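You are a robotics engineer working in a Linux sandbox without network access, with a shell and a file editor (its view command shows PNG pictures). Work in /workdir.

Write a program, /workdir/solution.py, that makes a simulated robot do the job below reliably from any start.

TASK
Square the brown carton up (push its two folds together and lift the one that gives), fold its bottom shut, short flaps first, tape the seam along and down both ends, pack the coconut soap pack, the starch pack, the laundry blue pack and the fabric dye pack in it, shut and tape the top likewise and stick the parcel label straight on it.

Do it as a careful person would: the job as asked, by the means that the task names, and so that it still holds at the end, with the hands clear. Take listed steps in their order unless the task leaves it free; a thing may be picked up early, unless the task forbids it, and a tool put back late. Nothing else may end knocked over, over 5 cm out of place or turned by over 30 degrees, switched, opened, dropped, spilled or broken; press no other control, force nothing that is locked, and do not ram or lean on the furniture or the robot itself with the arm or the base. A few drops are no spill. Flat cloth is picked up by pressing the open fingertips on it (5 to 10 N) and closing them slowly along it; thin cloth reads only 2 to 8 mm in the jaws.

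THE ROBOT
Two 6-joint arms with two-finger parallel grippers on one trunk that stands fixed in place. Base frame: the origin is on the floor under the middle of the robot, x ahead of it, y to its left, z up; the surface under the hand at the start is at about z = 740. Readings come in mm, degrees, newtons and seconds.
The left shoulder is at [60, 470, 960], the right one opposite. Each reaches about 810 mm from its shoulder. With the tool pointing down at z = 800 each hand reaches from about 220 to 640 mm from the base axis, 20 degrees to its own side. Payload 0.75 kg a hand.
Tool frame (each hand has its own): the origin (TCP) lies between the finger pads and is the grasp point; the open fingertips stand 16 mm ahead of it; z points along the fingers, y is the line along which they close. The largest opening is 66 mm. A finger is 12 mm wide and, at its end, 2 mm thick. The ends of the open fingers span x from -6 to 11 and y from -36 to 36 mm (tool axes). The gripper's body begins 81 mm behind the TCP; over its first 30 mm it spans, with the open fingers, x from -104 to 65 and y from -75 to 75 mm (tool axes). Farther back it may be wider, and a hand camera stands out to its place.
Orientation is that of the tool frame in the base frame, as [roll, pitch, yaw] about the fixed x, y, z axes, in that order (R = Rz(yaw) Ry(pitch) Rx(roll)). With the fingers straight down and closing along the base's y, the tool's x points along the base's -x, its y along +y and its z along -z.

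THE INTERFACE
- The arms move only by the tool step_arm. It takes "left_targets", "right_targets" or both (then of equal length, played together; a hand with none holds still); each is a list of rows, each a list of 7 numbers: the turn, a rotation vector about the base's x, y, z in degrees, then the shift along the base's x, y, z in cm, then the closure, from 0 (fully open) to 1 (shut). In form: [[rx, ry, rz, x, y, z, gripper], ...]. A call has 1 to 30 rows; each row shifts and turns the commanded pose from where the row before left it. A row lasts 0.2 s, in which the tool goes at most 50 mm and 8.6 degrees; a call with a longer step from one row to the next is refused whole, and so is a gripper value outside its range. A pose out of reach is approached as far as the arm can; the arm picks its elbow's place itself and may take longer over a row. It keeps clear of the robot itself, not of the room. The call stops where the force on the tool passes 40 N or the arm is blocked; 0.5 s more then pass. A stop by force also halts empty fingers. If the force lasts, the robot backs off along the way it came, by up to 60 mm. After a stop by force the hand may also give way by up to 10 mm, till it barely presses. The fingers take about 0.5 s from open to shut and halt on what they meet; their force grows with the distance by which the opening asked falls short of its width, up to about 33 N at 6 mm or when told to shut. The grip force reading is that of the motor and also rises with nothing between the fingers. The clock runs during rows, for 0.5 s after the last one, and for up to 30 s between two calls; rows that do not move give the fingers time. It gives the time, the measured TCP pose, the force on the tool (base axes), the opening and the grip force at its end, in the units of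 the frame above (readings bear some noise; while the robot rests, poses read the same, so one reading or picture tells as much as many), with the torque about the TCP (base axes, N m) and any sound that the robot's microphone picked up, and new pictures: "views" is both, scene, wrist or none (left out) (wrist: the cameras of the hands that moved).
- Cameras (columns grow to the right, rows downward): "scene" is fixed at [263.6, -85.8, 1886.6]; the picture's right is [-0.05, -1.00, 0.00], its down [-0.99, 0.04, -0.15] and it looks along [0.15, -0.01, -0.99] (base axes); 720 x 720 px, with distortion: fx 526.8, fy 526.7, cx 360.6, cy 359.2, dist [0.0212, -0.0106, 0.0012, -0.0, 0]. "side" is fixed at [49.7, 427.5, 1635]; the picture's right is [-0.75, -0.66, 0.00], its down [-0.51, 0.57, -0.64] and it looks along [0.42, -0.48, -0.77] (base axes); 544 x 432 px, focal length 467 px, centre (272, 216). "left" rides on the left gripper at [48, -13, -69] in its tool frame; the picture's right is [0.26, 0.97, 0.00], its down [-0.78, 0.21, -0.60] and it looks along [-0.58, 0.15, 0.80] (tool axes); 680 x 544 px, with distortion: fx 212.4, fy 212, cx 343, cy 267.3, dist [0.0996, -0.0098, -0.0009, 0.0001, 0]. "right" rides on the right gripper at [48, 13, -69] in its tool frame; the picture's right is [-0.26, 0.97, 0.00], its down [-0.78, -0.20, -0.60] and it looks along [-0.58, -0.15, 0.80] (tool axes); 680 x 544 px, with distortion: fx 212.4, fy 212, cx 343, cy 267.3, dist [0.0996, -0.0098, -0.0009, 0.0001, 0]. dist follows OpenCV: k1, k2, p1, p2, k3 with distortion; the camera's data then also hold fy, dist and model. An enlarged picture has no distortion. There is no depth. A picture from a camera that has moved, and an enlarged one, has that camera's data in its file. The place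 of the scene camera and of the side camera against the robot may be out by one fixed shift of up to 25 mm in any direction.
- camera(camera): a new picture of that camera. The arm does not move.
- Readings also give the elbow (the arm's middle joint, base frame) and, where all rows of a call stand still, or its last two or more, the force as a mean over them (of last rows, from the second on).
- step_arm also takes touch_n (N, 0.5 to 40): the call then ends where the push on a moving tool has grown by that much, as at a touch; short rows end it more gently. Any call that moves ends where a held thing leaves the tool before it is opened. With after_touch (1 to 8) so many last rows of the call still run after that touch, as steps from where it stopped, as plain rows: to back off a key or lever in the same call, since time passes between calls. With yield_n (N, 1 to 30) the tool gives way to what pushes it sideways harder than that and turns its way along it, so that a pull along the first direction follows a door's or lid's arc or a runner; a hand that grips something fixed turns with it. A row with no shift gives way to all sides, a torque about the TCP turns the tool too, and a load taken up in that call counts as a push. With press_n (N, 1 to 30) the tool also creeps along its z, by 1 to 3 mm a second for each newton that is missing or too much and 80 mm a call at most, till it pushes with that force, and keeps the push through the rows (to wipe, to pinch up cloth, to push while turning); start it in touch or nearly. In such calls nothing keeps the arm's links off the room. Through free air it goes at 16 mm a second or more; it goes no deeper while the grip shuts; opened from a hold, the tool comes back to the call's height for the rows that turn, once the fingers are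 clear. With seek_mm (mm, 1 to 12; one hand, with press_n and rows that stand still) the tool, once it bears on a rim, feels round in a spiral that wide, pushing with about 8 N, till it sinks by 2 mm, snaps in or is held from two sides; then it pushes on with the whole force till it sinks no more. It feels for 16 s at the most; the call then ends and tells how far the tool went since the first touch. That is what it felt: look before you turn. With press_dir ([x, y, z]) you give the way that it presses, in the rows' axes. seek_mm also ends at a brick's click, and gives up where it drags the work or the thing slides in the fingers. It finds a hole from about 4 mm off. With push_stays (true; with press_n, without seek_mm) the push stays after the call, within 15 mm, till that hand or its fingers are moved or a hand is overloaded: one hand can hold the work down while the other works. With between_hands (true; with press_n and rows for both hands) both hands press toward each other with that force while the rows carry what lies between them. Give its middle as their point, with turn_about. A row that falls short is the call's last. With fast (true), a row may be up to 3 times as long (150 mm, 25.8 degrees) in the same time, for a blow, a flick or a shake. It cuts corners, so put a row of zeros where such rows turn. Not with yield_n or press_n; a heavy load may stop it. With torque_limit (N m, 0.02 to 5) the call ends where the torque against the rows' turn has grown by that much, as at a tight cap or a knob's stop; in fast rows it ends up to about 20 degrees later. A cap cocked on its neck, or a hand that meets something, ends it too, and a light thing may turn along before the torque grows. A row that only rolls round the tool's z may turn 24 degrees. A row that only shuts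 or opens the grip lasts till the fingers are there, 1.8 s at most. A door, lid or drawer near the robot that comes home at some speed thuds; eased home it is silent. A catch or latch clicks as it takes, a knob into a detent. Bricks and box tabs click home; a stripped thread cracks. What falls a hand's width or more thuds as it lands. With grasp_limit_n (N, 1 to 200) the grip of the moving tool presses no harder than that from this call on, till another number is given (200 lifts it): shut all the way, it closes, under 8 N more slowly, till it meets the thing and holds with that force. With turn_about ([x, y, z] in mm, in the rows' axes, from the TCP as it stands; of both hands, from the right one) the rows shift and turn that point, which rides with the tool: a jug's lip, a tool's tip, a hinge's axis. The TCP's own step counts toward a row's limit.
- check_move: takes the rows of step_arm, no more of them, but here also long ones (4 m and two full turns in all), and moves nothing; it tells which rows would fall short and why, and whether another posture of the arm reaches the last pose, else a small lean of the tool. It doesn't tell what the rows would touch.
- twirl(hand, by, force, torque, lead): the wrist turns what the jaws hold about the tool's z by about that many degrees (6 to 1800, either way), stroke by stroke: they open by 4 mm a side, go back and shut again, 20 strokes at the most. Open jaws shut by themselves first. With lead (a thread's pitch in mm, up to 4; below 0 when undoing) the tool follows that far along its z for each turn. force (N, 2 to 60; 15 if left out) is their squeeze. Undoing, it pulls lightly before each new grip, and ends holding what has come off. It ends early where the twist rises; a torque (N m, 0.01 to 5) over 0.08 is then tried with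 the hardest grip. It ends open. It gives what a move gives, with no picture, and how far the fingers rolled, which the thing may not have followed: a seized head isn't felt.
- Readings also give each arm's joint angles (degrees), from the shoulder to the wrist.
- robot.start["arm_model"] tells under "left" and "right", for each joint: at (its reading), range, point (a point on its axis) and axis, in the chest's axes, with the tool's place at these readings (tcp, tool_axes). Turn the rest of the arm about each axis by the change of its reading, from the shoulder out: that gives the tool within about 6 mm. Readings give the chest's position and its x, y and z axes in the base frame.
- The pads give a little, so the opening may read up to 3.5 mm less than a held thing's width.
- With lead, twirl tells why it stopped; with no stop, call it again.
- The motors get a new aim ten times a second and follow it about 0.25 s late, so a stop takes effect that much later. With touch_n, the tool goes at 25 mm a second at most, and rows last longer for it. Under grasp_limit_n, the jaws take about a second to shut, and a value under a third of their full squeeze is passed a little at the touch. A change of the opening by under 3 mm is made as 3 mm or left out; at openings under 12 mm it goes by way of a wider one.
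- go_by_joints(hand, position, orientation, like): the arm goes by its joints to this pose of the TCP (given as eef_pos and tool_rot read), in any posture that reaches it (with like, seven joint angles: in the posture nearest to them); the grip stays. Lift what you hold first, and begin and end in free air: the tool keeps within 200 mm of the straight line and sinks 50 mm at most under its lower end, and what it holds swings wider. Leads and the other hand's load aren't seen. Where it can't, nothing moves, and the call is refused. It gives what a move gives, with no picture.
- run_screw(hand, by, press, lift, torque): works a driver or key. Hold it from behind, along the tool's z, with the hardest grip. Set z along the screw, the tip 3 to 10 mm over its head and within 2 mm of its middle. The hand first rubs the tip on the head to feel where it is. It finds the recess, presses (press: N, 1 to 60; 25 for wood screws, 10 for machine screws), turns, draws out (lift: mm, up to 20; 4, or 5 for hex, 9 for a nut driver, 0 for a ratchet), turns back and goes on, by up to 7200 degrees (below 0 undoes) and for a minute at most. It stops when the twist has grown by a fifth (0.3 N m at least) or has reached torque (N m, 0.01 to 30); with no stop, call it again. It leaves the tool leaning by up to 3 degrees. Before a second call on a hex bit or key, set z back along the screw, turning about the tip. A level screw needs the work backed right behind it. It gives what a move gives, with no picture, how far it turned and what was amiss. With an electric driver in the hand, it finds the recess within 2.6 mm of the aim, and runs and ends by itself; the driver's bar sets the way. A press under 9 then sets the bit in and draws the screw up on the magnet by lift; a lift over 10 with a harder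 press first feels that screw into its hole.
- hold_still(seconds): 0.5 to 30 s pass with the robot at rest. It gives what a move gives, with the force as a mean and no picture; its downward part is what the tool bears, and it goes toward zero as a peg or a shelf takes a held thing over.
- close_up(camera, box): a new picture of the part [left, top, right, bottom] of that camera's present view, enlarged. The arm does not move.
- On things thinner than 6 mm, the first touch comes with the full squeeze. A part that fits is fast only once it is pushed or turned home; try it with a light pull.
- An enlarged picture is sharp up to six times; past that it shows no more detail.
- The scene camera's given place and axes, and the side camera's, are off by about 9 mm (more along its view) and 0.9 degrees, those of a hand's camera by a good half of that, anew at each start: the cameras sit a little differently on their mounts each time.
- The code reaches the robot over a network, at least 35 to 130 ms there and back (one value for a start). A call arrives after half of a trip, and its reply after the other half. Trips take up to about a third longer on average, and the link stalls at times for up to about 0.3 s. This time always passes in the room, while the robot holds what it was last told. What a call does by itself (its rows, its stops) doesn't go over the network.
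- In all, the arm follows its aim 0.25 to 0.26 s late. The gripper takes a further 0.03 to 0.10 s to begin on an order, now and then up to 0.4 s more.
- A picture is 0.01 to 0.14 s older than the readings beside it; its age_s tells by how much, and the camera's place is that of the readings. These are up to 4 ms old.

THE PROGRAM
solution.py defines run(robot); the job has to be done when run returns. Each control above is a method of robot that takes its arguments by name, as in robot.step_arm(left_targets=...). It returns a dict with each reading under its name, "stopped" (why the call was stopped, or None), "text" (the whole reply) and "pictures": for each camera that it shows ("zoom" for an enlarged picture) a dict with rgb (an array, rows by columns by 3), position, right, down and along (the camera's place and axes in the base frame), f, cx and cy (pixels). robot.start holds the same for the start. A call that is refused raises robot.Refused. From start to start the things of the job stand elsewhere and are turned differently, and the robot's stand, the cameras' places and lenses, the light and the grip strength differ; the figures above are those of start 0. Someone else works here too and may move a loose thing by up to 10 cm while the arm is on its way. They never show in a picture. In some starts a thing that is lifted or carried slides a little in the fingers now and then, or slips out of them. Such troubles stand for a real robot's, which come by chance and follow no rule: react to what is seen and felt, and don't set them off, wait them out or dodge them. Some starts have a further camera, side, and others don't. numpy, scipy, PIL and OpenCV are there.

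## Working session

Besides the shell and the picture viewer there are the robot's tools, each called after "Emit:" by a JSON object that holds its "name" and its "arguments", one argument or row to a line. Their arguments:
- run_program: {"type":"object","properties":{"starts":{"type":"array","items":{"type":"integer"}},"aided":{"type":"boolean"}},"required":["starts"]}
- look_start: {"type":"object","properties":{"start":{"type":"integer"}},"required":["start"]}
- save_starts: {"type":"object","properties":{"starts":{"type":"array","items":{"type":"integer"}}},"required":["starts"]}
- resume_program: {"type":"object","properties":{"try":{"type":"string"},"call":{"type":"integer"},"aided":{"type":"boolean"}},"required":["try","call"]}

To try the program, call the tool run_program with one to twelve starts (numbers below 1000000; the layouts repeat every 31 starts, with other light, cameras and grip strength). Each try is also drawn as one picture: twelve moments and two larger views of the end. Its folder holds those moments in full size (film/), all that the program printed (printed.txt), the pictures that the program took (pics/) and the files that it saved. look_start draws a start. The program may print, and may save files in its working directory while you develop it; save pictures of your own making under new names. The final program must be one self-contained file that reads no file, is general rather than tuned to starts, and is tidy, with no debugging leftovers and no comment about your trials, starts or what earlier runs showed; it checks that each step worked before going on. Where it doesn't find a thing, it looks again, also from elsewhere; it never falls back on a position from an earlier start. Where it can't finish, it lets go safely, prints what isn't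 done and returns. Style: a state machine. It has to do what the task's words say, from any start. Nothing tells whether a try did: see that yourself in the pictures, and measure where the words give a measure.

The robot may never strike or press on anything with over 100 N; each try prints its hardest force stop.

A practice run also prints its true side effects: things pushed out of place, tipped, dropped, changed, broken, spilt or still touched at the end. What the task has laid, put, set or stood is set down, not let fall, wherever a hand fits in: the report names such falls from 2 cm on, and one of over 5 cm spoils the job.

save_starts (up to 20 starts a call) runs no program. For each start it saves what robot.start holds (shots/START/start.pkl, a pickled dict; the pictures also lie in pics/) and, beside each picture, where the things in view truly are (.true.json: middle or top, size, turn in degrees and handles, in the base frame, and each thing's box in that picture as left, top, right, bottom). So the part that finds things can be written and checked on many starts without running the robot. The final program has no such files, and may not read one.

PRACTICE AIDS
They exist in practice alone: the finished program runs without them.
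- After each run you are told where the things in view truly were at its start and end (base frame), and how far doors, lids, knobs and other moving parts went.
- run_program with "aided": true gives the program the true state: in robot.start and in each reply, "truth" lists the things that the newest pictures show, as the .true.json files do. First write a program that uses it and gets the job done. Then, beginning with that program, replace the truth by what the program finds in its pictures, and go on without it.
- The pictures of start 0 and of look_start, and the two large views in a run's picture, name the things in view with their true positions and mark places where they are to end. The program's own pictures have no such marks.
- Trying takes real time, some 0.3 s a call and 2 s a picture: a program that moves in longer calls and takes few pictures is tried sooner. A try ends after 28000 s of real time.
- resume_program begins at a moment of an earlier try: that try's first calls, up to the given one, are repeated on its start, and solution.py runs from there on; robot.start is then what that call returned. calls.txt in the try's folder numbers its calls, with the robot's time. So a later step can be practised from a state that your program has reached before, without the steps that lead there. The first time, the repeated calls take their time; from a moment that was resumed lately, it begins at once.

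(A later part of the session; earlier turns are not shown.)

```bash
cd /workdir; cat src/a_motion.py
```

```text
"""Squares up a flat carton, tapes its bottom, packs it, tapes its top and labels it.

Lengths are in mm, angles in degrees, forces in newtons, all in the base frame unless said otherwise.
"""
from collections import Counter, namedtuple
from itertools import product

import cv2
import numpy as np
from scipy.optimize import least_squares
from scipy.spatial.transform import Rotation

TABLE = 740.0
X, Y, Z = np.eye(3)
ZERO = np.zeros(3)


class Trouble(Exception):
    """A step did not go as it should."""


class Blocked(Trouble):
    """A motion was stopped by force or fell short."""


# ------------------------------------------------------------------ geometry

def vec(*values):
    return np.array(values, float)


def unit(v):
    return np.asarray(v, float) / np.linalg.norm(v)


def sin(a):
    return np.sin(np.radians(a))


def cos(a):
    return np.cos(np.radians(a))


def tan(a):
    return np.tan(np.radians(a))


def atan2(y, x):
    return np.degrees(np.arctan2(y, x))


def wrap(a, period=360):
    return (a + period / 2) % period - period / 2


def turn(rotvec):
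    return Rotation.from_rotvec(rotvec, degrees=True).as_matrix()


def turn_between(a, b):
    """The rotation vector that takes the axes a to the axes b."""
    return Rotation.from_matrix(b @ a.T).as_rotvec(degrees=True)


def yaw(a):
    c, s = cos(a), sin(a)
    return np.array([[c, -s, 0], [s, c, 0], [0, 0, 1]])


def pitch(a):
    c, s = cos(a), sin(a)
    return np.array([[c, 0, s], [0, 1, 0], [-s, 0, c]])


def axes(z, y):
    """Tool axes with the fingers along z, closing as nearly along y as they can."""
    z = unit(z)
    y = unit(y - z * (y @ z))
    return np.stack([np.cross(y, z), y, z], 1)


def leaning(y, *leans):
    """Tool axes that point down and close along y, with the wrist leant by each (direction, angle)."""
    return axes(-Z - sum(d * tan(a) for d, a in leans), y)


class Place:
    """A level frame on the table: u runs along a thing, n across it."""

    def __init__(self, x, y, heading):
        self.centre = vec(x, y, TABLE)
        self.heading = heading
        self.u, self.n = yaw(heading).T[:2]

    def at(self, u=0.0, n=0.0, z=0.0):
        return self.centre + self.u * u + self.n * n + Z * z

    def local(self, p):
        return (p - self.centre) @ yaw(self.heading)

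    def placed(self, points):
        return self.centre + points @ yaw(self.heading).T

    def moved(self, u=0.0, n=0.0, turned=0.0):
        return Place(*self.at(u, n)[:2], self.heading + turned)

    def shifted(self, by):
        return Place(*(self.centre + by)[:2], self.heading)

    def near(self, other, distance, angle):
        return np.linalg.norm(self.centre - other.centre) < distance and abs(wrap(self.heading - other.heading)) < angle


class Block(namedtuple("Block", "place length width height")):
    """A box that stands on the table."""

    def distance(self, points, radii=0):
        """From the nearest of the balls round these points; below zero where one reaches inside."""
        beyond = np.abs(self.place.local(points)) - vec(self.length / 2, self.width / 2, self.height)
        return (np.linalg.norm(np.maximum(beyond, 0), axis=1) + np.minimum(beyond.max(1), 0) - radii).min()


# ------------------------------------------------------------------ the arms

HANDS = ("left", "right")
SIDE = {"left": -1, "right": 1}
SHOULDER = {"left": vec(60, 470, 960), "right": vec(60, -470, 960)}
UPPER_ARM, FOREARM, HAND, ELBOW_KINK = 305.94, 300.0, 199.7, 11.31
LOWEST, HIGHEST = vec(-172, -102, 4, -172, -103, -172), vec(172, 68, 176, 172, 124, 172)
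STICTION = vec(0.2, 1.1, 0.5, 0.22, 0.23, 0.28)     # how far each joint stays behind its command
GIVE = vec(0.37, 0.27, 0.14, 0.59, 0.14, 2.1)       # how far each joint yields to one N m
FINGERTIPS = vec(0, 0, 16)
FULL_OPENING = 66.0
CRUISE = 285.0                                      # the height above the table that is clear of all the work
HULL = np.array([(x, y, z) for x in (-25, 25) for y in (-75, -35, 0, 35, 75) for z in (-81, -111)]
                + [(x, y, z) for x, z in ((65, -69), (65, -94), (-101, -96), (-90, -150)) for y in (-25, 25)]
                + [(x, y, z) for x in (-35, 35) for y in (-35, 35) for z in (-140, -200)]
                + [(x, y, -35) for x in (-18, 22) for y in (-52, 52)], float)      # points on the hand's body
PEDESTAL = Block(Place(0, 0, 0), 340, 1300, 94)

Way = namedtuple("Way", "p R grip push", defaults=(None,) * 4)
Way.__doc__ = "A waypoint: the working point, tool axes, closure and force to exert; None keeps the last."


def links(hand, q):
    """The elbow, the wrist, the tool's axes and the six joint axes at the joint angles q."""
    s = SIDE[hand]
    trunk = yaw(s * q[0])
    forearm = trunk @ pitch(q[1] + q[2])
    rolled = forearm @ yaw(s * q[3])
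    R = rolled @ pitch(q[4]) @ yaw(s * q[5])
    elbow = SHOULDER[hand] + (trunk @ pitch(q[1] + ELBOW_KINK))[:, 2] * UPPER_ARM
    wrist = elbow + forearm[:, 2] * FOREARM
    return elbow, wrist, R, (s * Z, trunk[:, 1], trunk[:, 1], s * forearm[:, 2], rolled[:, 1], s * R[:, 2])


def forward(hand, q):
    _, wrist, R, _ = links(hand, q)
    return wrist + R[:, 2] * HAND, R


def inverse(hand, p, R):
    """The joint angles (elbow up, wrist bent forward) of a TCP pose, or None where it is too far."""
    s = SIDE[hand]
    w = p - R[:, 2] * HAND - SHOULDER[hand]
    d = np.linalg.norm(w)
    if d > UPPER_ARM + FOREARM - 2:
        return None
    base = atan2(w[1], w[0])
    raised = np.degrees(np.arccos((UPPER_ARM ** 2 + d * d - FOREARM ** 2) / (2 * UPPER_ARM * d)))
    bent = np.degrees(np.arccos((d * d - UPPER_ARM ** 2 - FOREARM ** 2) / (2 * UPPER_ARM * FOREARM)))
    shoulder = atan2(np.hypot(w[0], w[1]), w[2]) - raised - ELBOW_KINK
    elbow = bent + ELBOW_KINK
    M = (yaw(base) @ pitch(shoulder + elbow)).T @ R
    return vec(s * base, shoulder, elbow, s * atan2(M[1, 2], M[0, 2]),
               np.degrees(np.arccos(np.clip(M[2, 2], -1, 1))), s * atan2(M[2, 1], -M[2, 0]))


def sag(hand, q):
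    """How far the joints sink under the arm's own weight."""
    _, _, R, axis = links(hand, q)
    moment, out = np.cross(R[:, 2], -Z), sin(q[1] + q[2])
    return vec(0, 1.2 * sin(q[1] + ELBOW_KINK) + 0.55 * out, 0.4 * out,
               0.55 * moment @ axis[3], 0.15 * moment @ axis[4], 0)


def strain(hand, q, force, point):
    """How far the joints' commands must lead for a point of the tool to exert a force."""
    elbow, wrist, R, axis = links(hand, q)
    p = wrist + R @ (point + Z * HAND)
    pivots = (SHOULDER[hand], SHOULDER[hand], elbow, wrist, wrist, wrist)
    return GIVE * vec(*[np.cross(p - o, force) @ a for o, a in zip(pivots, axis)]) / 1000


class Arm:
    """One arm's calibration, its load and what it was last told."""

    def __init__(self, hand):
        self.hand = hand
        self.offset, self.shift = np.zeros(6), ZERO     # true pose = forward(reading + offset) + shift
        self.mount = np.zeros(6)                        # the hand camera's turn and shift on its mount
        self.point = FINGERTIPS                         # the working point, in the tool's frame
        self.weight, self.weight_at, self.load = 0.0, ZERO, []  # the load's parts are convex, in the tool's frame
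        self.grip, self.push = 0.0, ZERO
        self.command = self.aim = None
        self.adrift = False                             # whether the commanded pose is only roughly known
        self.lag, self.trim = np.zeros(6), np.zeros(6)

    def pose(self, q):
        p, R = forward(self.hand, q + self.offset)
        return p + self.shift + R @ self.point, R

    def solve(self, p, R):
        """The joint readings that put the working point at p, or None where the arm can't."""
        q = inverse(self.hand, p - self.shift - R @ self.point, R)
        if q is None or np.any(q - self.offset < LOWEST) or np.any(q - self.offset > HIGHEST):
            return None
        return q - self.offset

    def leeway(self, ways, obstacles=()):
        """How far the arm stays from its limits and from obstacles; below zero where it can't follow the waypoints."""
        path = [inverse(self.hand, way.p - self.shift - way.R @ self.point, way.R) for way in ways]
        if any(q is None for q in path):
            return -100.0
        path = np.array(path) - self.offset
        if len(path) > 1 and np.abs(np.diff(path, axis=0))[:, 3:].max() > 130:
            return -100.0
        hull = np.concatenate([way.p + (HULL - self.point) @ way.R.T for way in ways])
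        room = min(block.distance(hull) for block in (PEDESTAL, *obstacles))
        elbow = min(path[:, 2].min() - 18, 160 - path[:, 2].max())
        return min((path - LOWEST).min(), (HIGHEST - path).min(), elbow, path[:, 4].min() - 8, room / 3)

    def arch(self, q, steps):
        """The way to q with the joints turning evenly, and the shoulder drawn back so that the hand leaves and arrives steeply."""
        points = np.array([self.pose(k)[0] for k in np.linspace(self.aim, q, 21)])
        gone = np.append(0, np.cumsum(np.linalg.norm(np.diff(points[:, :2], axis=0), axis=1)))
        wanted = np.minimum(TABLE + CRUISE, np.minimum(points[0, 2] + gone / 2, points[-1, 2] + (gone[-1] - gone) / 2))
        rise = np.degrees((wanted - points[:, 2]) / np.linalg.norm((points - SHOULDER[self.hand])[:, :2], axis=1))
        back = np.clip(max(rise[1:-1] / sin(np.arange(9, 180, 9))), 0, 9)
        return np.linspace(self.aim, q, steps + 1) - np.outer(sin(np.linspace(0, 180, steps + 1)), vec(0, back, 0, 0, 0, 0))

    def lead(self, q, lag, push):
        """The TCP pose to command so that the soft joints come to rest at q."""
        load = strain(self.hand, q, push, self.point) + strain(self.hand, q, Z * self.weight, self.weight_at)
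        return forward(self.hand, q - sag(self.hand, q) + STICTION * lag + self.trim + load)

    def unload(self):
        self.point, self.weight, self.load = FINGERTIPS, 0.0, []

    def restart(self, command, q, adrift):
        self.command, self.aim, self.push, self.adrift = command, q, ZERO, adrift
        self.lag, self.trim = np.clip(sag(self.hand, q) / STICTION, -1, 1), np.zeros(6)


class Body:
    """Moves the two arms in true coordinates, allowing for their sag, friction and give."""

    def __init__(self, robot):
        self.robot = robot
        self.reading = robot.start
        self.arms = {hand: Arm(hand) for hand in HANDS}
        self.sounds = []

    def call(self, control, **arguments):
        try:
            reply = getattr(self.robot, control)(**arguments)
        except self.robot.Refused as refusal:
            raise Trouble(f"{control} was refused: {refusal}") from refusal
        if "left_eef_pos" in reply:
            self.reading = reply
        if reply.get("heard"):
            self.sounds += str(reply["heard"]).split(", ")
        return reply

    def joints(self, hand):
        return np.array(self.reading[hand + "_joint angles"], float)[[0, 1, 3, 4, 5, 6]]

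    def pose(self, hand):
        return self.arms[hand].pose(self.joints(hand))

    def aim(self, hand):
        return self.arms[hand].pose(self.arms[hand].aim)

    def miss(self, hand):
        """Where the working point is, less where it should be."""
        return self.pose(hand)[0] - self.aim(hand)[0]

    def opening(self, hand):
        return self.reading[hand + "_grip_width"]

    def holds(self, hand):
        """Whether a hand is shut on something as thick as a pack or a handle."""
        return self.arms[hand].grip == 1 and self.opening(hand) > 15

    def ease(self, ways, obstacles=()):
        return min(self.arms[hand].leeway(ways[hand], obstacles) for hand in ways)

    def choose(self, options, plan, enough=6, obstacles=()):
        """The first option whose waypoints the hands follow with ease, or else the easiest."""
        return max(options, key=lambda option: min(enough, self.ease(plan(option), obstacles)))

    def wait(self, seconds):
        self.call("hold_still", seconds=seconds)

    def take_over(self, hand, p, R):
        """Brings an arm to a pose by the robot's own planner, which fixes its commanded pose."""
        angles = Rotation.from_matrix(R).as_euler("xyz", degrees=True)
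        self.call("go_by_joints", hand=hand, position=p.tolist(), orientation=angles.tolist(),
                  like=[float(a) for a in self.reading[hand + "_joint angles"]])
        self.arms[hand].restart((p, R), self.joints(hand), False)

    def steady(self, *hands):
        """Fixes the commanded poses again that a stop has left uncertain."""
        for hand in hands:
            arm = self.arms[hand]
            if arm.adrift:
                self.take_over(hand, *forward(hand, arm.aim - sag(hand, arm.aim)))

    def grip(self, hand, closure, **options):
        """Shuts or opens the fingers with the arm at rest; gives the opening reached."""
        self.arms[hand].grip = closure
        self.call("step_arm", **{hand + "_targets": [[0, 0, 0, 0, 0, 0, closure]] * 2}, **options)
        return self.opening(hand)

    def move(self, ways, step=25, twist=6):
        """Straight moves through waypoints, the hands in time with each other; step is mm a row."""
        legs = {}
        for hand, way in ways.items():
            arm = self.arms[hand]
            legs[hand] = [Way(*self.aim(hand), arm.grip, arm.push)]
            for given in ([way] if isinstance(way, Way) else way):
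                legs[hand].append(Way(*[old if new is None else new for old, new in zip(legs[hand][-1], given)]))
        paths = {hand: [] for hand in legs}
        for i in range(1, max(map(len, legs.values()))):
            pairs = {hand: (leg[min(i - 1, len(leg) - 1)], leg[min(i, len(leg) - 1)]) for hand, leg in legs.items()}
            rows = max(max(np.linalg.norm(b.p - a.p) / step, np.linalg.norm(turn_between(a.R, b.R)) / twist,
                           np.linalg.norm(b.push - a.push) / 4) for a, b in pairs.values())
            rows = max(1, int(np.ceil(rows - 1e-6)))
            for hand, (a, b) in pairs.items():
                for k in np.arange(1, rows + 1) / rows:
                    q = self.arms[hand].solve(a.p + (b.p - a.p) * k, turn(turn_between(a.R, b.R) * k) @ a.R)
                    last = paths[hand][-1][0] if paths[hand] else self.arms[hand].aim
                    if q is None or np.abs(q - last).max() > 60:
                        raise Trouble(f"the {hand} arm can't go straight to {b.p.round()}")
                    paths[hand].append((q, b.grip, a.push + (b.push - a.push) * k))
        self.play(paths)

    def swing(self, ways, step=42, twist=7.5):
        """Moves by the joints through free air."""
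        self.steady(*ways)
        ends = {hand: self.arms[hand].solve(way.p, way.R) for hand, way in ways.items()}
        for hand, q in ends.items():
            if q is None:
                raise Trouble(f"the {hand} arm can't reach {ways[hand].p.round()}")
        if all(np.abs(q - self.arms[hand].aim).max() < 0.1 and ways[hand].grip is None for hand, q in ends.items()):
            return
        rows = 1
        for hand, q in ends.items():
            poses = [forward(hand, k) for k in self.arms[hand].arch(q, 20)]
            for (p, R), (p2, R2) in zip(poses, poses[1:]):
                rows = max(rows, 20 * np.linalg.norm(p2 - p) / step, 20 * np.linalg.norm(turn_between(R, R2)) / twist)
        paths = {}
        for hand, q in ends.items():
            arm = self.arms[hand]
            grip = arm.grip if ways[hand].grip is None else ways[hand].grip
            paths[hand] = [(k, grip, ZERO) for k in arm.arch(q, int(np.ceil(rows)))[1:]]
        self.play(paths)

    def settle(self, *hands, within=1.5, tries=3):
        """Trims the commands of free hands until they stand where they should."""
        for _ in range(tries):
            astray = [hand for hand in hands if np.linalg.norm(self.miss(hand)) > within]
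            if not astray:
                return
            for hand in astray:
                arm = self.arms[hand]
                error = arm.aim - self.joints(hand)
                wrong, onward = np.abs(error) > 0.1, np.sign(error) == np.sign(arm.lag)
                arm.trim = np.clip(arm.trim + error * wrong * np.where(onward, 0.9, 0.5), -0.7, 0.7)
                lag = np.sign(error) * np.where(onward, np.maximum(np.abs(arm.lag), 0.8), 0.5)
                arm.lag = np.where(wrong, lag, arm.lag)
            self.play({hand: [(self.arms[hand].aim, self.arms[hand].grip, self.arms[hand].push)] for hand in astray})

    def play(self, paths):
        """Sends paths of (joint angles, closure, force) to the robot as rows."""
        states = {}
        for hand, path in paths.items():
            arm = self.arms[hand]
            states[hand] = [(arm.command, arm.aim, arm.lag, arm.grip, arm.push)]
            for q, grip, push in path:
                _, last, lag, _, _ = states[hand][-1]
                lag = np.clip(lag + (q - last) / 0.15, -1, 1)
                states[hand].append((arm.lead(q, lag, push), q, lag, grip, push))
        rows, after = {hand: [] for hand in paths}, {hand: [] for hand in paths}
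        for i in range(1, len(next(iter(states.values())))):
            steps = {hand: (s[i][0][0] - s[i - 1][0][0], turn_between(s[i - 1][0][1], s[i][0][1]))
                     for hand, s in states.items()}
            parts = 1 + int(max(max(np.linalg.norm(d) / 49, np.linalg.norm(r) / 8.5) for d, r in steps.values()))
            for hand, (shift, rotvec) in steps.items():
                (p, R), q = states[hand][i - 1][:2]
                _, q2, lag, grip, push = states[hand][i]
                for k in np.arange(1, parts + 1) / parts:
                    rows[hand].append([float(v) for v in (*rotvec / parts, *shift / parts / 10, grip)])
                    after[hand].append(((p + shift * k, turn(rotvec * k) @ R), q + (q2 - q) * k, lag, grip, push))
        for i in range(0, len(next(iter(rows.values()))), 30):
            reply = self.call("step_arm", **{hand + "_targets": rows[hand][i:i + 30] for hand in rows})
            short = any("out of reach" in key for key in reply)
            for hand in rows:
                arm = self.arms[hand]
                arm.command, arm.aim, arm.lag, arm.grip, arm.push = after[hand][i:i + 30][-1]
            if reply["stopped"] or short:
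                for hand in rows:
                    self.regain(hand, after[hand][i:i + 30], "now the measured" in str(reply["stopped"]))
                raise Blocked(reply["stopped"] or "a pose was out of reach")

    def regain(self, hand, planned, reset):
        """Works out the commanded pose after a call that ended early."""
        p = vec(*self.reading[hand + "_eef_pos"])
        R = Rotation.from_euler("xyz", self.reading[hand + "_tool_rot"], degrees=True).as_matrix()
        q = self.joints(hand)
        nearest = min(planned, key=lambda state: np.abs(state[1] - q).sum())
        self.arms[hand].restart((p, R) if reset else nearest[0], q, True)
```

```bash
cd /workdir; cat src/b_vision.py src/c_eyes.py
```

```text
# ------------------------------------------------------------------ pictures

Colour = namedtuple("Colour", "hues plain full")
Colour.__doc__ = "A colour's range of hues, and how strongly a bare background and the colour itself show it."
BROWN, BLUE, WHITE = Colour((14, 42), 0.06, 0.2), Colour((195, 245), 0.03, 0.15), Colour(None, 0.5, 0.9)
GREEN, YELLOW, RED = Colour((100, 165), 0.03, 0.11), Colour((39.5, 70), 0.04, 0.17), Colour((-30, 12), 0.03, 0.15)
CORNERS = np.array([(a, b, c) for a in (0, 1) for b in (0, 1) for c in (0, 1)], float)
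Edges = namedtuple("Edges", "view ends share target normal scale tried")
Edges.__doc__ = "Points of an outline (each between two vertices of a model) and where a picture shows them."
Fit = namedtuple("Fit", "values doubt support edges")
Fit.__doc__ = "The fitted values, their uncertainty, the share of the outline in view that agrees (nan if hidden), and the edges."


def cuboid(corner, a, b, c):
    return corner + CORNERS @ np.array([a, b, c])


def cylinder(centre, axes_, radius, half):
    a = np.arange(0, 360, 15)
    rim = centre + radius * (np.outer(cos(a), axes_[:, 0]) + np.outer(sin(a), axes_[:, 1]))
    return np.concatenate([rim + axes_[:, 2] * half, rim - axes_[:, 2] * half])


def sample(image, pixels):
    """The image's values at an array (rows by columns by 2) of pixel positions; zero outside it."""
    return cv2.remap(image, pixels.astype(np.float32), None, cv2.INTER_LINEAR)


class View:
    """A picture, the place of its camera and which of its pixels the arms leave free."""

    def __init__(self, camera, picture, position, axes_):
        self.camera, self.position, self.axes = camera, position, axes_
        self.rgb = cv2.GaussianBlur(picture["rgb"].astype(np.float32), (0, 0), 0.7)
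        self.focal, self.centre = vec(picture["f"], picture.get("fy", picture["f"])), vec(picture["cx"], picture["cy"])
        self.distortion = picture.get("dist", np.zeros(5))
        self.free = np.pad(np.ones(np.subtract(self.rgb.shape[:2], 4), np.float32), 2)
        self.grey, self.maps = vec(150, 150, 150), {}

    def rays(self, points):
        """The points on the plane one unit ahead of the camera, and their depths."""
        c = (points - self.position) @ self.axes
        return c[..., :2] / np.maximum(c[..., 2:], 1.0), c[..., 2]

    def project(self, points):
        xy = self.rays(points)[0]
        xy = xy * np.minimum(1, 2.4 / (np.linalg.norm(xy, axis=-1, keepdims=True) + 1e-9))
        k1, k2, p1, p2, k3 = self.distortion
        x, y = xy[..., 0], xy[..., 1]
        r = x * x + y * y
        radial = 1 + r * (k1 + r * (k2 + r * k3))
        bent = (x * radial + 2 * p1 * x * y + p2 * (r + 2 * x * x), y * radial + p1 * (r + 2 * y * y) + 2 * p2 * x * y)
        return np.stack(bent, -1) * self.focal + self.centre - 0.5

    def hide(self, vertices):
        """Marks the pixels behind a convex body as not free."""
        points = (vertices[:, None] + (vertices - vertices[:, None]) * vec(0, 0.25, 0.5)[:, None, None, None]).reshape(-1, 3)
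        points = points[self.rays(points)[1] > 4]
        if len(points) > 2:
            cv2.fillConvexPoly(self.free, cv2.convexHull(self.project(points).astype(np.int32)), 0.0)

    def table_grey(self):
        """The commonest of the greyer colours in the table's plane."""
        grid = np.stack(np.meshgrid(np.arange(290, 640, 8.0), np.arange(-600, 500, 8.0), [TABLE]), -1)[:, :, 0]
        pixels = self.project(grid)
        colours = sample(self.rgb, pixels)[sample(self.free, pixels) > 0.99] + 8
        chroma = np.log(colours / colours.mean(1, keepdims=True))
        middle = ZERO
        for share in (40, 40, 30):
            off = np.linalg.norm(chroma - middle, axis=1)
            middle = np.median(chroma[off <= np.percentile(off, share)], 0)
        colours = colours[off <= np.percentile(off, share)]
        return np.median(colours, 0) - 8

    def map(self, colour):
        """How much of the colour each pixel has, and that as a share of the pixel's brightness."""
        if colour not in self.maps:
            rgb = self.rgb / self.grey.astype(np.float32)
            most, least = rgb.max(2), rgb.min(2)
            if colour.hues:
                off = np.abs(wrap(cv2.cvtColor(rgb, cv2.COLOR_RGB2HSV)[..., 0] - sum(colour.hues) / 2))
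                amount = (most - least) * np.clip((np.ptp(colour.hues) / 2 - off) / 4 + 0.5, 0, 1).astype(np.float32)
                self.maps[colour] = amount, amount / (most + least + 0.15)
            else:
                self.maps[colour] = (least / np.percentile(least, 99.5),) * 2
        return self.maps[colour]

    def evidence(self, colour, points):
        """For a grid of points: 1 where they have the colour, -1 where they lack it, 0 where they aren't seen."""
        pixels = self.project(points)
        share = (sample(self.map(colour)[1], pixels) - colour.plain) / (colour.full - colour.plain)
        return (2 * np.clip(share, 0, 1) - 1) * sample(self.free, pixels) * (self.rays(points)[1] > 10)

    def outline(self, parts, colour, spacing):
        """Points on the joint outline of a model's parts of one colour, as pairs of vertices and shares between them."""
        vertices = np.concatenate([part for _, part in parts])
        flat, depth = self.rays(vertices)
        hulls, first = [], 0
        for tint, part in parts:
            own = np.arange(first, first + len(part))
            first += len(part)
            if depth[own].min() > 10:
                hulls.append((tint, own[cv2.convexHull(flat[own].astype(np.float32), returnPoints=False)[:, 0]]))
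        rows = []
        for index, (tint, hull) in enumerate(hulls):
            for a, b in zip(hull, np.roll(hull, -1)):
                count = int(round(np.linalg.norm(vertices[a] - vertices[b]) / spacing)) if tint == colour else 0
                rows += [(index, a, b, (k + 0.5) / count) for k in range(count)]
        rows = np.array(rows).reshape(-1, 4)
        owner, ends, share = rows[:, 0], rows[:, 1:3].astype(int), rows[:, 3:]
        points, depth = self.rays(between(vertices, ends, share))
        along = flat[ends[:, 1]] - flat[ends[:, 0]]
        out = along[:, ::-1] * [1, -1] / (np.linalg.norm(along, axis=1) * depth + 1e-9)[:, None]
        keep = np.ones(len(rows), bool)
        for index, (tint, hull) in enumerate(hulls):
            sides = flat[np.roll(hull, -1)] - flat[hull]
            if tint in (colour, None):
                for beyond in (0.7, 4):
                    d = (points + out * beyond)[:, None] - flat[hull]
                    keep &= (owner == index) | (sides[:, 0] * d[..., 1] - sides[:, 1] * d[..., 0] < 0).any(1)
        return ends[keep], share[keep]

    def edges(self, parts, colour, reach, spacing):
        """Looks across a model's outline, up to reach mm each way, for the step from the colour to the background."""
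        vertices = np.concatenate([part for _, part in parts])
        ends, share = self.outline(parts, colour, spacing)
        points = between(vertices, ends, share)
        pixels = self.project(points)
        along = self.project(between(vertices, ends, share + 0.01)) - pixels
        normal = along[:, ::-1] * [1, -1] / (np.linalg.norm(along, axis=1, keepdims=True) + 1e-9)
        scale = self.rays(points)[1] / self.focal[0]
        keep = np.zeros(len(points), bool)
        if len(points):
            keep = sample(self.free, np.stack([pixels - normal * 3, pixels + normal * 3])).min(0) > 0.99
        if not keep.any():
            return Edges(self, ends[keep], share[keep], pixels[keep], normal[keep], scale[keep], 0)
        ends, share, pixels, normal, scale = (a[keep] for a in (ends, share, pixels, normal, scale))
        half = int(3 * np.clip(2 / np.median(scale), 2, 5))
        far = int(3 * min(70, max(2.5, reach / np.median(scale))))
        steps = np.arange(-far - half, far + half + 1) / 3
        lines = pixels[:, None] + steps[:, None] * normal[:, None]
        amount, ratio = (sample(image, lines) for image in self.map(colour))
        slope = np.sign(np.arange(half, -half - 1, -1))[None] / half
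        drop = cv2.filter2D(amount, -1, slope)[:, half:-half]
        contrast = (ratio[:, :-2 * half] - ratio[:, 2 * half:]) / (colour.full - colour.plain)
        free = sample(self.free, lines)
        drop *= (contrast > 0.4) & (free[:, :-2 * half] > 0.99) & (free[:, 2 * half:] > 0.99)
        best = (drop * (1 - 0.4 * np.abs(steps[half:-half]) * 3 / far)).argmax(1)
        found = (drop[np.arange(len(best)), best] > 0) & (best > 0) & (best < 2 * far)
        near = np.abs(np.arange(2 * far + 1) - best[:, None]) <= half
        weight = np.maximum(drop - 0.7 * drop[np.arange(len(best)), best][:, None], 0) * near + 1e-9 * near
        target = pixels + normal * (weight @ steps[half:-half] / weight.sum(1))[:, None]
        return Edges(self, ends[found], share[found], target[found], normal[found], scale[found], len(found))


def between(vertices, ends, share):
    return vertices[ends[:, 0]] * (1 - share) + vertices[ends[:, 1]] * share


def misfit(edges, parts):
    """How far, in mm, a model's outline lies outside the edges that were seen."""
    vertices = np.concatenate([part for _, part in parts])
    return np.concatenate([((e.view.project(between(vertices, e.ends, e.share)) - e.target) * e.normal).sum(1) * e.scale
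                           for e in edges])


def fit(views, model, guess, spread, reaches=(24, 14, 8, 5, 4), spacing=6):
    """Fits a model, which gives convex (colour, vertices) parts for some values, to its outline in the views."""
    guess, spread = np.array(guess, float), np.array(spread, float)
    values = guess.copy()
    for reach in reaches:
        parts = model(values)
        edges = [view.edges(parts, colour, reach, spacing) for view in views for colour in {c for c, _ in parts if c}]
        errors = misfit(edges, parts)
        if len(errors) < 12:
            return Fit(values, spread, 0.0 if sum(e.tried for e in edges) > 20 else np.nan, edges)
        slopes = np.stack([misfit(edges, model(values + step)) - errors for step in np.diag(spread * 0.01)], 1) * 100
        step, trust = np.zeros(len(values)), 1 / (reach / 2.5) ** 2
        for width in np.linspace(reach / 2, reach / 4, 6):
            weighted = slopes.T * trust / (1 + ((errors + slopes @ step) / width) ** 2) ** 2
            variance = np.linalg.inv(weighted @ slopes + np.eye(len(values)))
            step = -variance @ (weighted @ errors + (values - guess) / spread)
        values = values + step * spread
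    good = np.sum(np.abs(misfit(edges, model(values))) < 3)
    return Fit(values, np.sqrt(np.diag(variance)) * spread, good / max(sum(e.tried for e in edges), 30), edges)


def search(views, model, near, reach, turns, height, cell=3.0, gaps=1):
    """For each of turns, the place within reach of near where a model's shadow best covers its colours; the best first."""
    radius = max(np.linalg.norm((part - near.centre)[:, :2], axis=1).max() for _, part in model(near)) + 80
    half = (np.ceil((np.array(reach) + radius) / cell) * np.ones(2)).astype(int)
    grid = near.at(z=height) + cell * np.stack(np.meshgrid(*[np.arange(-k, k + 1) for k in half], [0], indexing="ij"), -1)[:, :, 0]
    size = int(np.ceil(radius / cell))
    colours = {colour for colour, _ in model(near) if colour}
    filler = cv2.getStructuringElement(cv2.MORPH_ELLIPSE, (int(gaps / cell) | 1,) * 2)
    evidence = {(view, colour): cv2.morphologyEx(view.evidence(colour, grid), cv2.MORPH_CLOSE, filler)
                for view in views for colour in colours}
    found = []
    for turned in turns:
        parts, score, area = model(near.moved(turned=turned)), 0, 0
        for (view, colour), seen in evidence.items():
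            shadow = np.zeros((2 * size + 1,) * 2, np.float32)
            for tint, part in parts:
                rays = part - view.position
                cast = view.position + rays * ((TABLE + height - view.position[2]) / np.minimum(rays[:, 2:], -20))
                cells = ((cast - near.centre)[:, 1::-1] / cell + size) * 8
                if tint == colour:
                    cv2.fillConvexPoly(shadow, cv2.convexHull(cells.astype(np.int32)), 1.0, shift=3)
            ring = cv2.dilate(shadow, np.ones((9, 9))) - shadow
            score = score + cv2.matchTemplate(seen, shadow - ring, cv2.TM_CCORR)
            area += shadow.sum() + ring.sum()
        i, j = np.unravel_index(score.argmax(), score.shape)
        found.append((score[i, j] / area, Place(*grid[i + size, j + size, :2], near.heading + turned)))
    return [place for _, place in sorted(found, key=lambda pair: -pair[0])]


# ------------------------------------------------------------------ the things

LENGTH, WIDTH, CARD, FLAP = 220.0, 150.0, 3.5, 76.5     # the carton between its creases, its card, a flap
LONG_WALL, SHORT_WALL = 101.0, 93.0                     # the walls' heights
FLAT = 2.0                                              # the angle between the walls of the flat carton
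MIDDLE = {"bottom": 127.0, "top": 52.3}                 # of the walls above the table, with that face up
GUN_ROLL, GUN_ROLLER, GUN_HEIGHT = vec(129.5, 27.3, 0), vec(235, -33, 0), 29.3
PACKS = {"coconut soap pack": ((95, 52, 36), GREEN), "starch pack": ((90, 50, 34), YELLOW),
         "laundry blue pack": ((70, 46, 30), BLUE), "fabric dye pack": ((80, 48, 28), RED)}
TRAY, TRAY_FLOOR = (265, 190, 10), 4.5
LABEL, LABEL_BITE = (114.0, 76.0), 12.0                 # and how far in from its end it is pinched
FEEDER, FEEDER_AHEAD = (120, 118, 75), 27.0             # and how far its middle is beyond the label's

Thing = namedtuple("Thing", "name model usual spread height gaps doubt", defaults=(1, 1.2))
Thing.__doc__ = """What to look for: model(place, shape) gives its parts, and shape lies within about spread of usual.

Its colour shows at about height, with gaps up to that wide; a sighting may leave its place in that much doubt."""


class Sighting(namedtuple("Sighting", "thing place shape doubt support")):
    """Where a thing was seen, how uncertain that is, and the share of its outline in view that agrees."""

    def sure(self):
        return self.support > 0.55 and self.doubt < self.thing.doubt


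def carton(origin, frame, skew, upper=(0, 0, 0, 0), lower=0):
    """The carton's walls and flaps; origin is the middle of a long wall's inner face, the frame's z the tube's axis."""
    u, n, w = frame.T
    across = (u * cos(skew) + n * sin(skew)) * WIDTH
    hinges = [origin - u * LENGTH / 2, origin + u * LENGTH / 2, origin + u * LENGTH / 2 + across, origin - u * LENGTH / 2 + across]
    parts = []
    for a, b, height, angle in zip(hinges, hinges[1:] + hinges[:1], (LONG_WALL, SHORT_WALL) * 2, upper):
        along = unit(b - a)
        inward = n * (along @ u) - u * (along @ n)
        parts.append(cuboid(a - w * height / 2, b - a, w * height, -inward * CARD))
        for end, fold in ((w, angle), (-w, lower)):
            reach, normal = end * cos(fold) + inward * sin(fold), end * sin(fold) - inward * cos(fold)
            root = a + along * 2.5 + end * height / 2 - (inward + normal) * CARD / 2
            parts.append(cuboid(root, b - a - along * 5, reach * FLAP, normal * CARD))
    return [(BROWN, part) for part in parts]


def lying_carton(K, skew, lift=0.0, tilt=ZERO):
    return carton(K.at(z=CARD + lift), turn(tilt) @ np.stack([K.u, Z, K.n], 1), skew)


def standing_carton(K, face, skew, flaps):
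    """The flaps' angles go round from the long one on the -n side."""
    origin = K.at(-cos(skew) * WIDTH / 2, -sin(skew) * WIDTH / 2, MIDDLE[face])
    return carton(origin, yaw(K.heading), skew, flaps, 90 if face == "top" else 0)


def tape_gun(origin, frame):
    """Its handle, roll and hub; origin is in the handle, the frame's x runs to the nose and its z along the roll's axis."""
    handle = cuboid(origin + frame @ vec(-58, -9.7, -14.5), *(frame * [127, 19.4, 29]).T)
    middle = origin + frame @ GUN_ROLL
    return [(BLUE, handle), (BROWN, cylinder(middle, frame, 53.4, 24.6)),
            (BLUE, cylinder(middle + frame[:, 2] * 24.4, frame, 36.8, 0.1))]


def upright_box(P, size, foot, colour):
    return [(colour, cuboid(P.at(-size[0] / 2, -size[1] / 2, foot), P.u * size[0], P.n * size[1], Z * size[2]))]


def lying(skew, spread=10):
    return Thing("carton", lambda K, shape: lying_carton(K, *shape), [skew], [spread], 10 + 75 * sin(skew))


def standing(face, short, long, spread=6):
    """The carton with that face up and its upper flaps folded in by about these angles."""
    loose = face == "bottom" and short < 45
    return Thing("carton", lambda K, shape: standing_carton(K, face, shape[0], shape[1:]),
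                 [90, long, short, long, short], [6 if loose else 1.5, *[spread] * 4], MIDDLE[face] + 20)


def lying_pack(name):
    size, colour = PACKS[name]
    return Thing(name, lambda P, shape: upright_box(P, np.subtract(size, [2.5, 1.5, 0]), TRAY_FLOOR, colour), [], [], size[2], 45)


def held_label(height, slope):
    """The label hanging from fingertips at that height; its shape is its slope and its bank."""
    def model(P, shape):
        along, across, normal = (yaw(P.heading) @ pitch(shape[0]) @ turn(X * shape[1])).T
        corner = P.at(z=height) - along * LABEL_BITE - across * LABEL[1] / 2
        return [(WHITE, cuboid(corner, along * LABEL[0], across * LABEL[1], normal * 0.2))]

    return Thing("label", model, [slope, 0], [6, 8], height - 40, doubt=2.5)


def flat_label(height):
    return Thing("label", lambda P, shape: upright_box(P, (*LABEL, 0.2), height, WHITE), [], [], height)


LYING_GUN = Thing("tape gun", lambda G, shape: tape_gun(G.at(z=GUN_HEIGHT), yaw(G.heading)), [], [], 45)


def arm_parts(arm, q, opening):
    """Convex bodies that cover an arm: its fingers, then its hand, links and load."""
    elbow, wrist, R, _ = links(arm.hand, q + arm.offset)
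    elbow, wrist = elbow + arm.shift, wrist + arm.shift
    tcp = wrist + R[:, 2] * HAND
    rims = [(-10, 15, 6, 20), (-20, 24, 30, -30), (-30, 34, 46, -81)]
    fingers = [tcp + np.array([(x, side * (opening / 2 + y), z) for back, front, thick, z in rims
                               for x in (back, front) for y in (-3, thick)]) @ R.T for side in (1, -1)]
    ball = np.concatenate([np.eye(3), -np.eye(3), (CORNERS - 0.5) * 1.2]) * 58
    return fingers, [tcp + HULL @ R.T * 1.12, np.concatenate([wrist + ball, elbow + ball]),
                     np.concatenate([elbow + ball, SHOULDER[arm.hand] + ball]),
                     np.concatenate([wrist + ball, tcp - R[:, 2] * 130 + ball]), *[tcp + part @ R.T for part in arm.load]]


def axes_of(picture):
    return Rotation.from_matrix(np.stack([picture["right"], picture["down"], picture["along"]], 1)).as_matrix()


class Eyes:
    """The cameras, their calibration against the arms, and the finding of things."""

    def __init__(self, body):
        self.body = body
        pictures = body.reading["pictures"]
        self.scene = pictures["scene"]
        self.scene_error = np.zeros(6)
        self.lenses, self.greys = {}, {}
        for hand in HANDS:
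            R = Rotation.from_euler("xyz", body.reading[hand + "_tool_rot"], degrees=True).as_matrix()
            self.lenses[hand] = R.T @ (pictures[hand]["position"] - body.reading[hand + "_eef_pos"]), R.T @ axes_of(pictures[hand])
        self.greys = {camera: self.view(camera, pictures[camera]).table_grey() for camera in ("scene", *HANDS)}
        self.overview = self.view("scene", self.scene)

    def camera_place(self, camera, q):
        if camera == "scene":
            return self.scene["position"] + self.scene_error[3:], turn(self.scene_error[:3]) @ axes_of(self.scene)
        arm, (position, axes_) = self.body.arms[camera], self.lenses[camera]
        p, R = forward(camera, q + arm.offset)
        return p + arm.shift + R @ (position + arm.mount[3:]), R @ turn(arm.mount[:3]) @ axes_

    def view(self, camera, picture):
        body = self.body
        q = None if camera == "scene" else body.joints(camera)
        view = View(camera, picture, *self.camera_place(camera, q))
        view.joints = q
        for hand in HANDS:
            fingers, rest = arm_parts(body.arms[hand], body.joints(hand), body.opening(hand))
            for part in fingers + (rest[1:3] if hand == camera else rest):
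                view.hide(part)
        view.grey = self.greys.get(camera, view.grey)
        return view

    def look(self, cameras, target, extent):
        """New views; that of the scene camera is enlarged to show extent mm round the target."""
        views = []
        for camera in cameras:
            if camera == "scene":
                size = np.array(self.overview.rgb.shape[1::-1])
                half = min(self.scene["f"] * extent / np.linalg.norm(target - self.overview.position), size.min() / 2)
                middle = np.clip(self.overview.project(target), half, size - half)
                reply = self.body.call("close_up", camera=camera, box=[int(v) for v in (*middle - half, *middle + half)])
                views.append(self.view(camera, reply["pictures"]["zoom"]))
            else:
                views.append(self.view(camera, self.body.call("camera", camera=camera)["pictures"][camera]))
        return views

    def refine(self, views, thing, place, shape, reaches=(24, 14, 8, 5, 4)):
        found = fit(views, lambda x: thing.model(Place(*x[:3]), x[3:]), [*place.centre[:2], place.heading, *shape],
                    [30, 30, 12, *thing.spread], reaches, 6 if thing.name == "carton" else 3)
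        return Sighting(thing, Place(*found.values[:3]), found.values[3:], found.doubt[:3].max(), found.support)

    def locate(self, views, things, near, reach, turns):
        """The best sighting of one of these things within reach of near and turned from it by about one of turns."""
        sightings = []
        for thing in things:
            places = search(views, lambda P: thing.model(P, thing.usual), near, reach, turns, thing.height, gaps=thing.gaps)
            while places:
                sightings.append(self.refine(views, thing, places[0], thing.usual))
                if sightings[-1].support > 0.85 and sightings[-1].sure():
                    return sightings[-1]
                places = [P for P in places if abs(wrap(P.heading - places[0].heading, 180)) > 30]
        return max(sightings, key=lambda sighting: np.nan_to_num(sighting.support))

    def gun_in_hand(self, hold):
        """The gun's handle and axes in the right tool's frame, which are about as hold gives them; None if it isn't there."""
        p, R = self.body.pose("right")
        tcp = p - R @ self.body.arms["right"].point

        def held(x):
            frame = turn(x[3:]) @ hold[1]
            return hold[0] + x[:3] + (hold[1] - frame) @ hold[1].T @ -hold[0], frame

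        found = fit(self.look(["right"], p, 0), lambda x: tape_gun(tcp + R @ held(x)[0], R @ held(x)[1]),
                    np.zeros(6), [5, 0.5, 5, 0.7, 6, 0.7], (16, 10, 6, 4, 3), 3)
        return held(found.values) if found.support > 0.5 else None

    def bare_seam(self, K, height):
        """Whether the gap between the shut flaps shows anywhere as a dark line."""
        view = self.look(["scene"], K.at(z=height), 150)[0]
        pixels = view.project(K.placed(np.moveaxis(np.mgrid[-102:102, -24:25, height:height + 1], 0, -1)[:, :, 0]))
        light = sample(view.rgb, pixels).sum(2).reshape(17, 12, -1).mean(1)
        dip = 1 - light / np.maximum(cv2.morphologyEx(light, cv2.MORPH_CLOSE, np.ones((1, 11))), 1)
        clear = sample(view.free, pixels).reshape(17, -1).min(1) > 0.99
        return (dip[clear, 8:-8] > 0.1).any()

    def sight_flat(self, view, K):
        """The flat carton's edges in one picture, whatever the error of the camera's place; None if they aren't clear."""
        K = search([view], lambda K: lying_carton(K, FLAT), K, 70, range(-9, 10, 3), 10, 4)[0]
        found = fit([view], lambda x: lying_carton(Place(*x[:3]), FLAT, x[3], vec(*x[4:], 0)),
                    [*K.centre[:2], K.heading, 0, 0, 0], [30, 30, 6, 15, 4, 4], (30, 20, 12, 8, 5, 3))
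        return found.edges[0] if found.support > 0.7 else None

    def calibrate(self, K, edges):
        """Fits the arms' offsets and the cameras' places to the flat carton's edges; gives the misfit left, in mm."""
        arms = [self.body.arms[hand] for hand in HANDS]
        spread = vec(*[*[1.5] * 3, *[3] * 3, 10, 10, 3, *[0.5] * 3, *[3] * 3, 0.5] * 2, *[0.7] * 3, *[15] * 3, 0.5, 40, 40, 5)

        def errors(scaled):
            x = scaled * spread
            for arm, own in zip(arms, (x[:16], x[16:32])):
                arm.offset, arm.shift, arm.mount = own[:6], own[6:9], own[9:15]
            self.scene_error = x[32:38]
            blur = {"left": x[15], "right": x[31], "scene": x[38]}
            for e in edges:
                e.view.position, e.view.axes = self.camera_place(e.view.camera, e.view.joints)
            halo = np.concatenate([blur[e.view.camera] * e.scale for e in edges])
            return misfit(edges, lying_carton(K.moved(*x[39:]), FLAT)) + halo

        def residuals(scaled, width):
            off = errors(scaled)
            return np.concatenate([off / np.sqrt(1 + np.abs(off) / width) / 3, scaled])

        scaled = np.zeros(len(spread))
        for width in (100, 1):
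            scaled = least_squares(residuals, scaled, args=(width,), max_nfev=12, ftol=1e-3).x
        left = np.median(np.abs(errors(scaled)))
        self.overview = self.view("scene", self.scene)
        return left, K.moved(*(scaled * spread)[39:])
```

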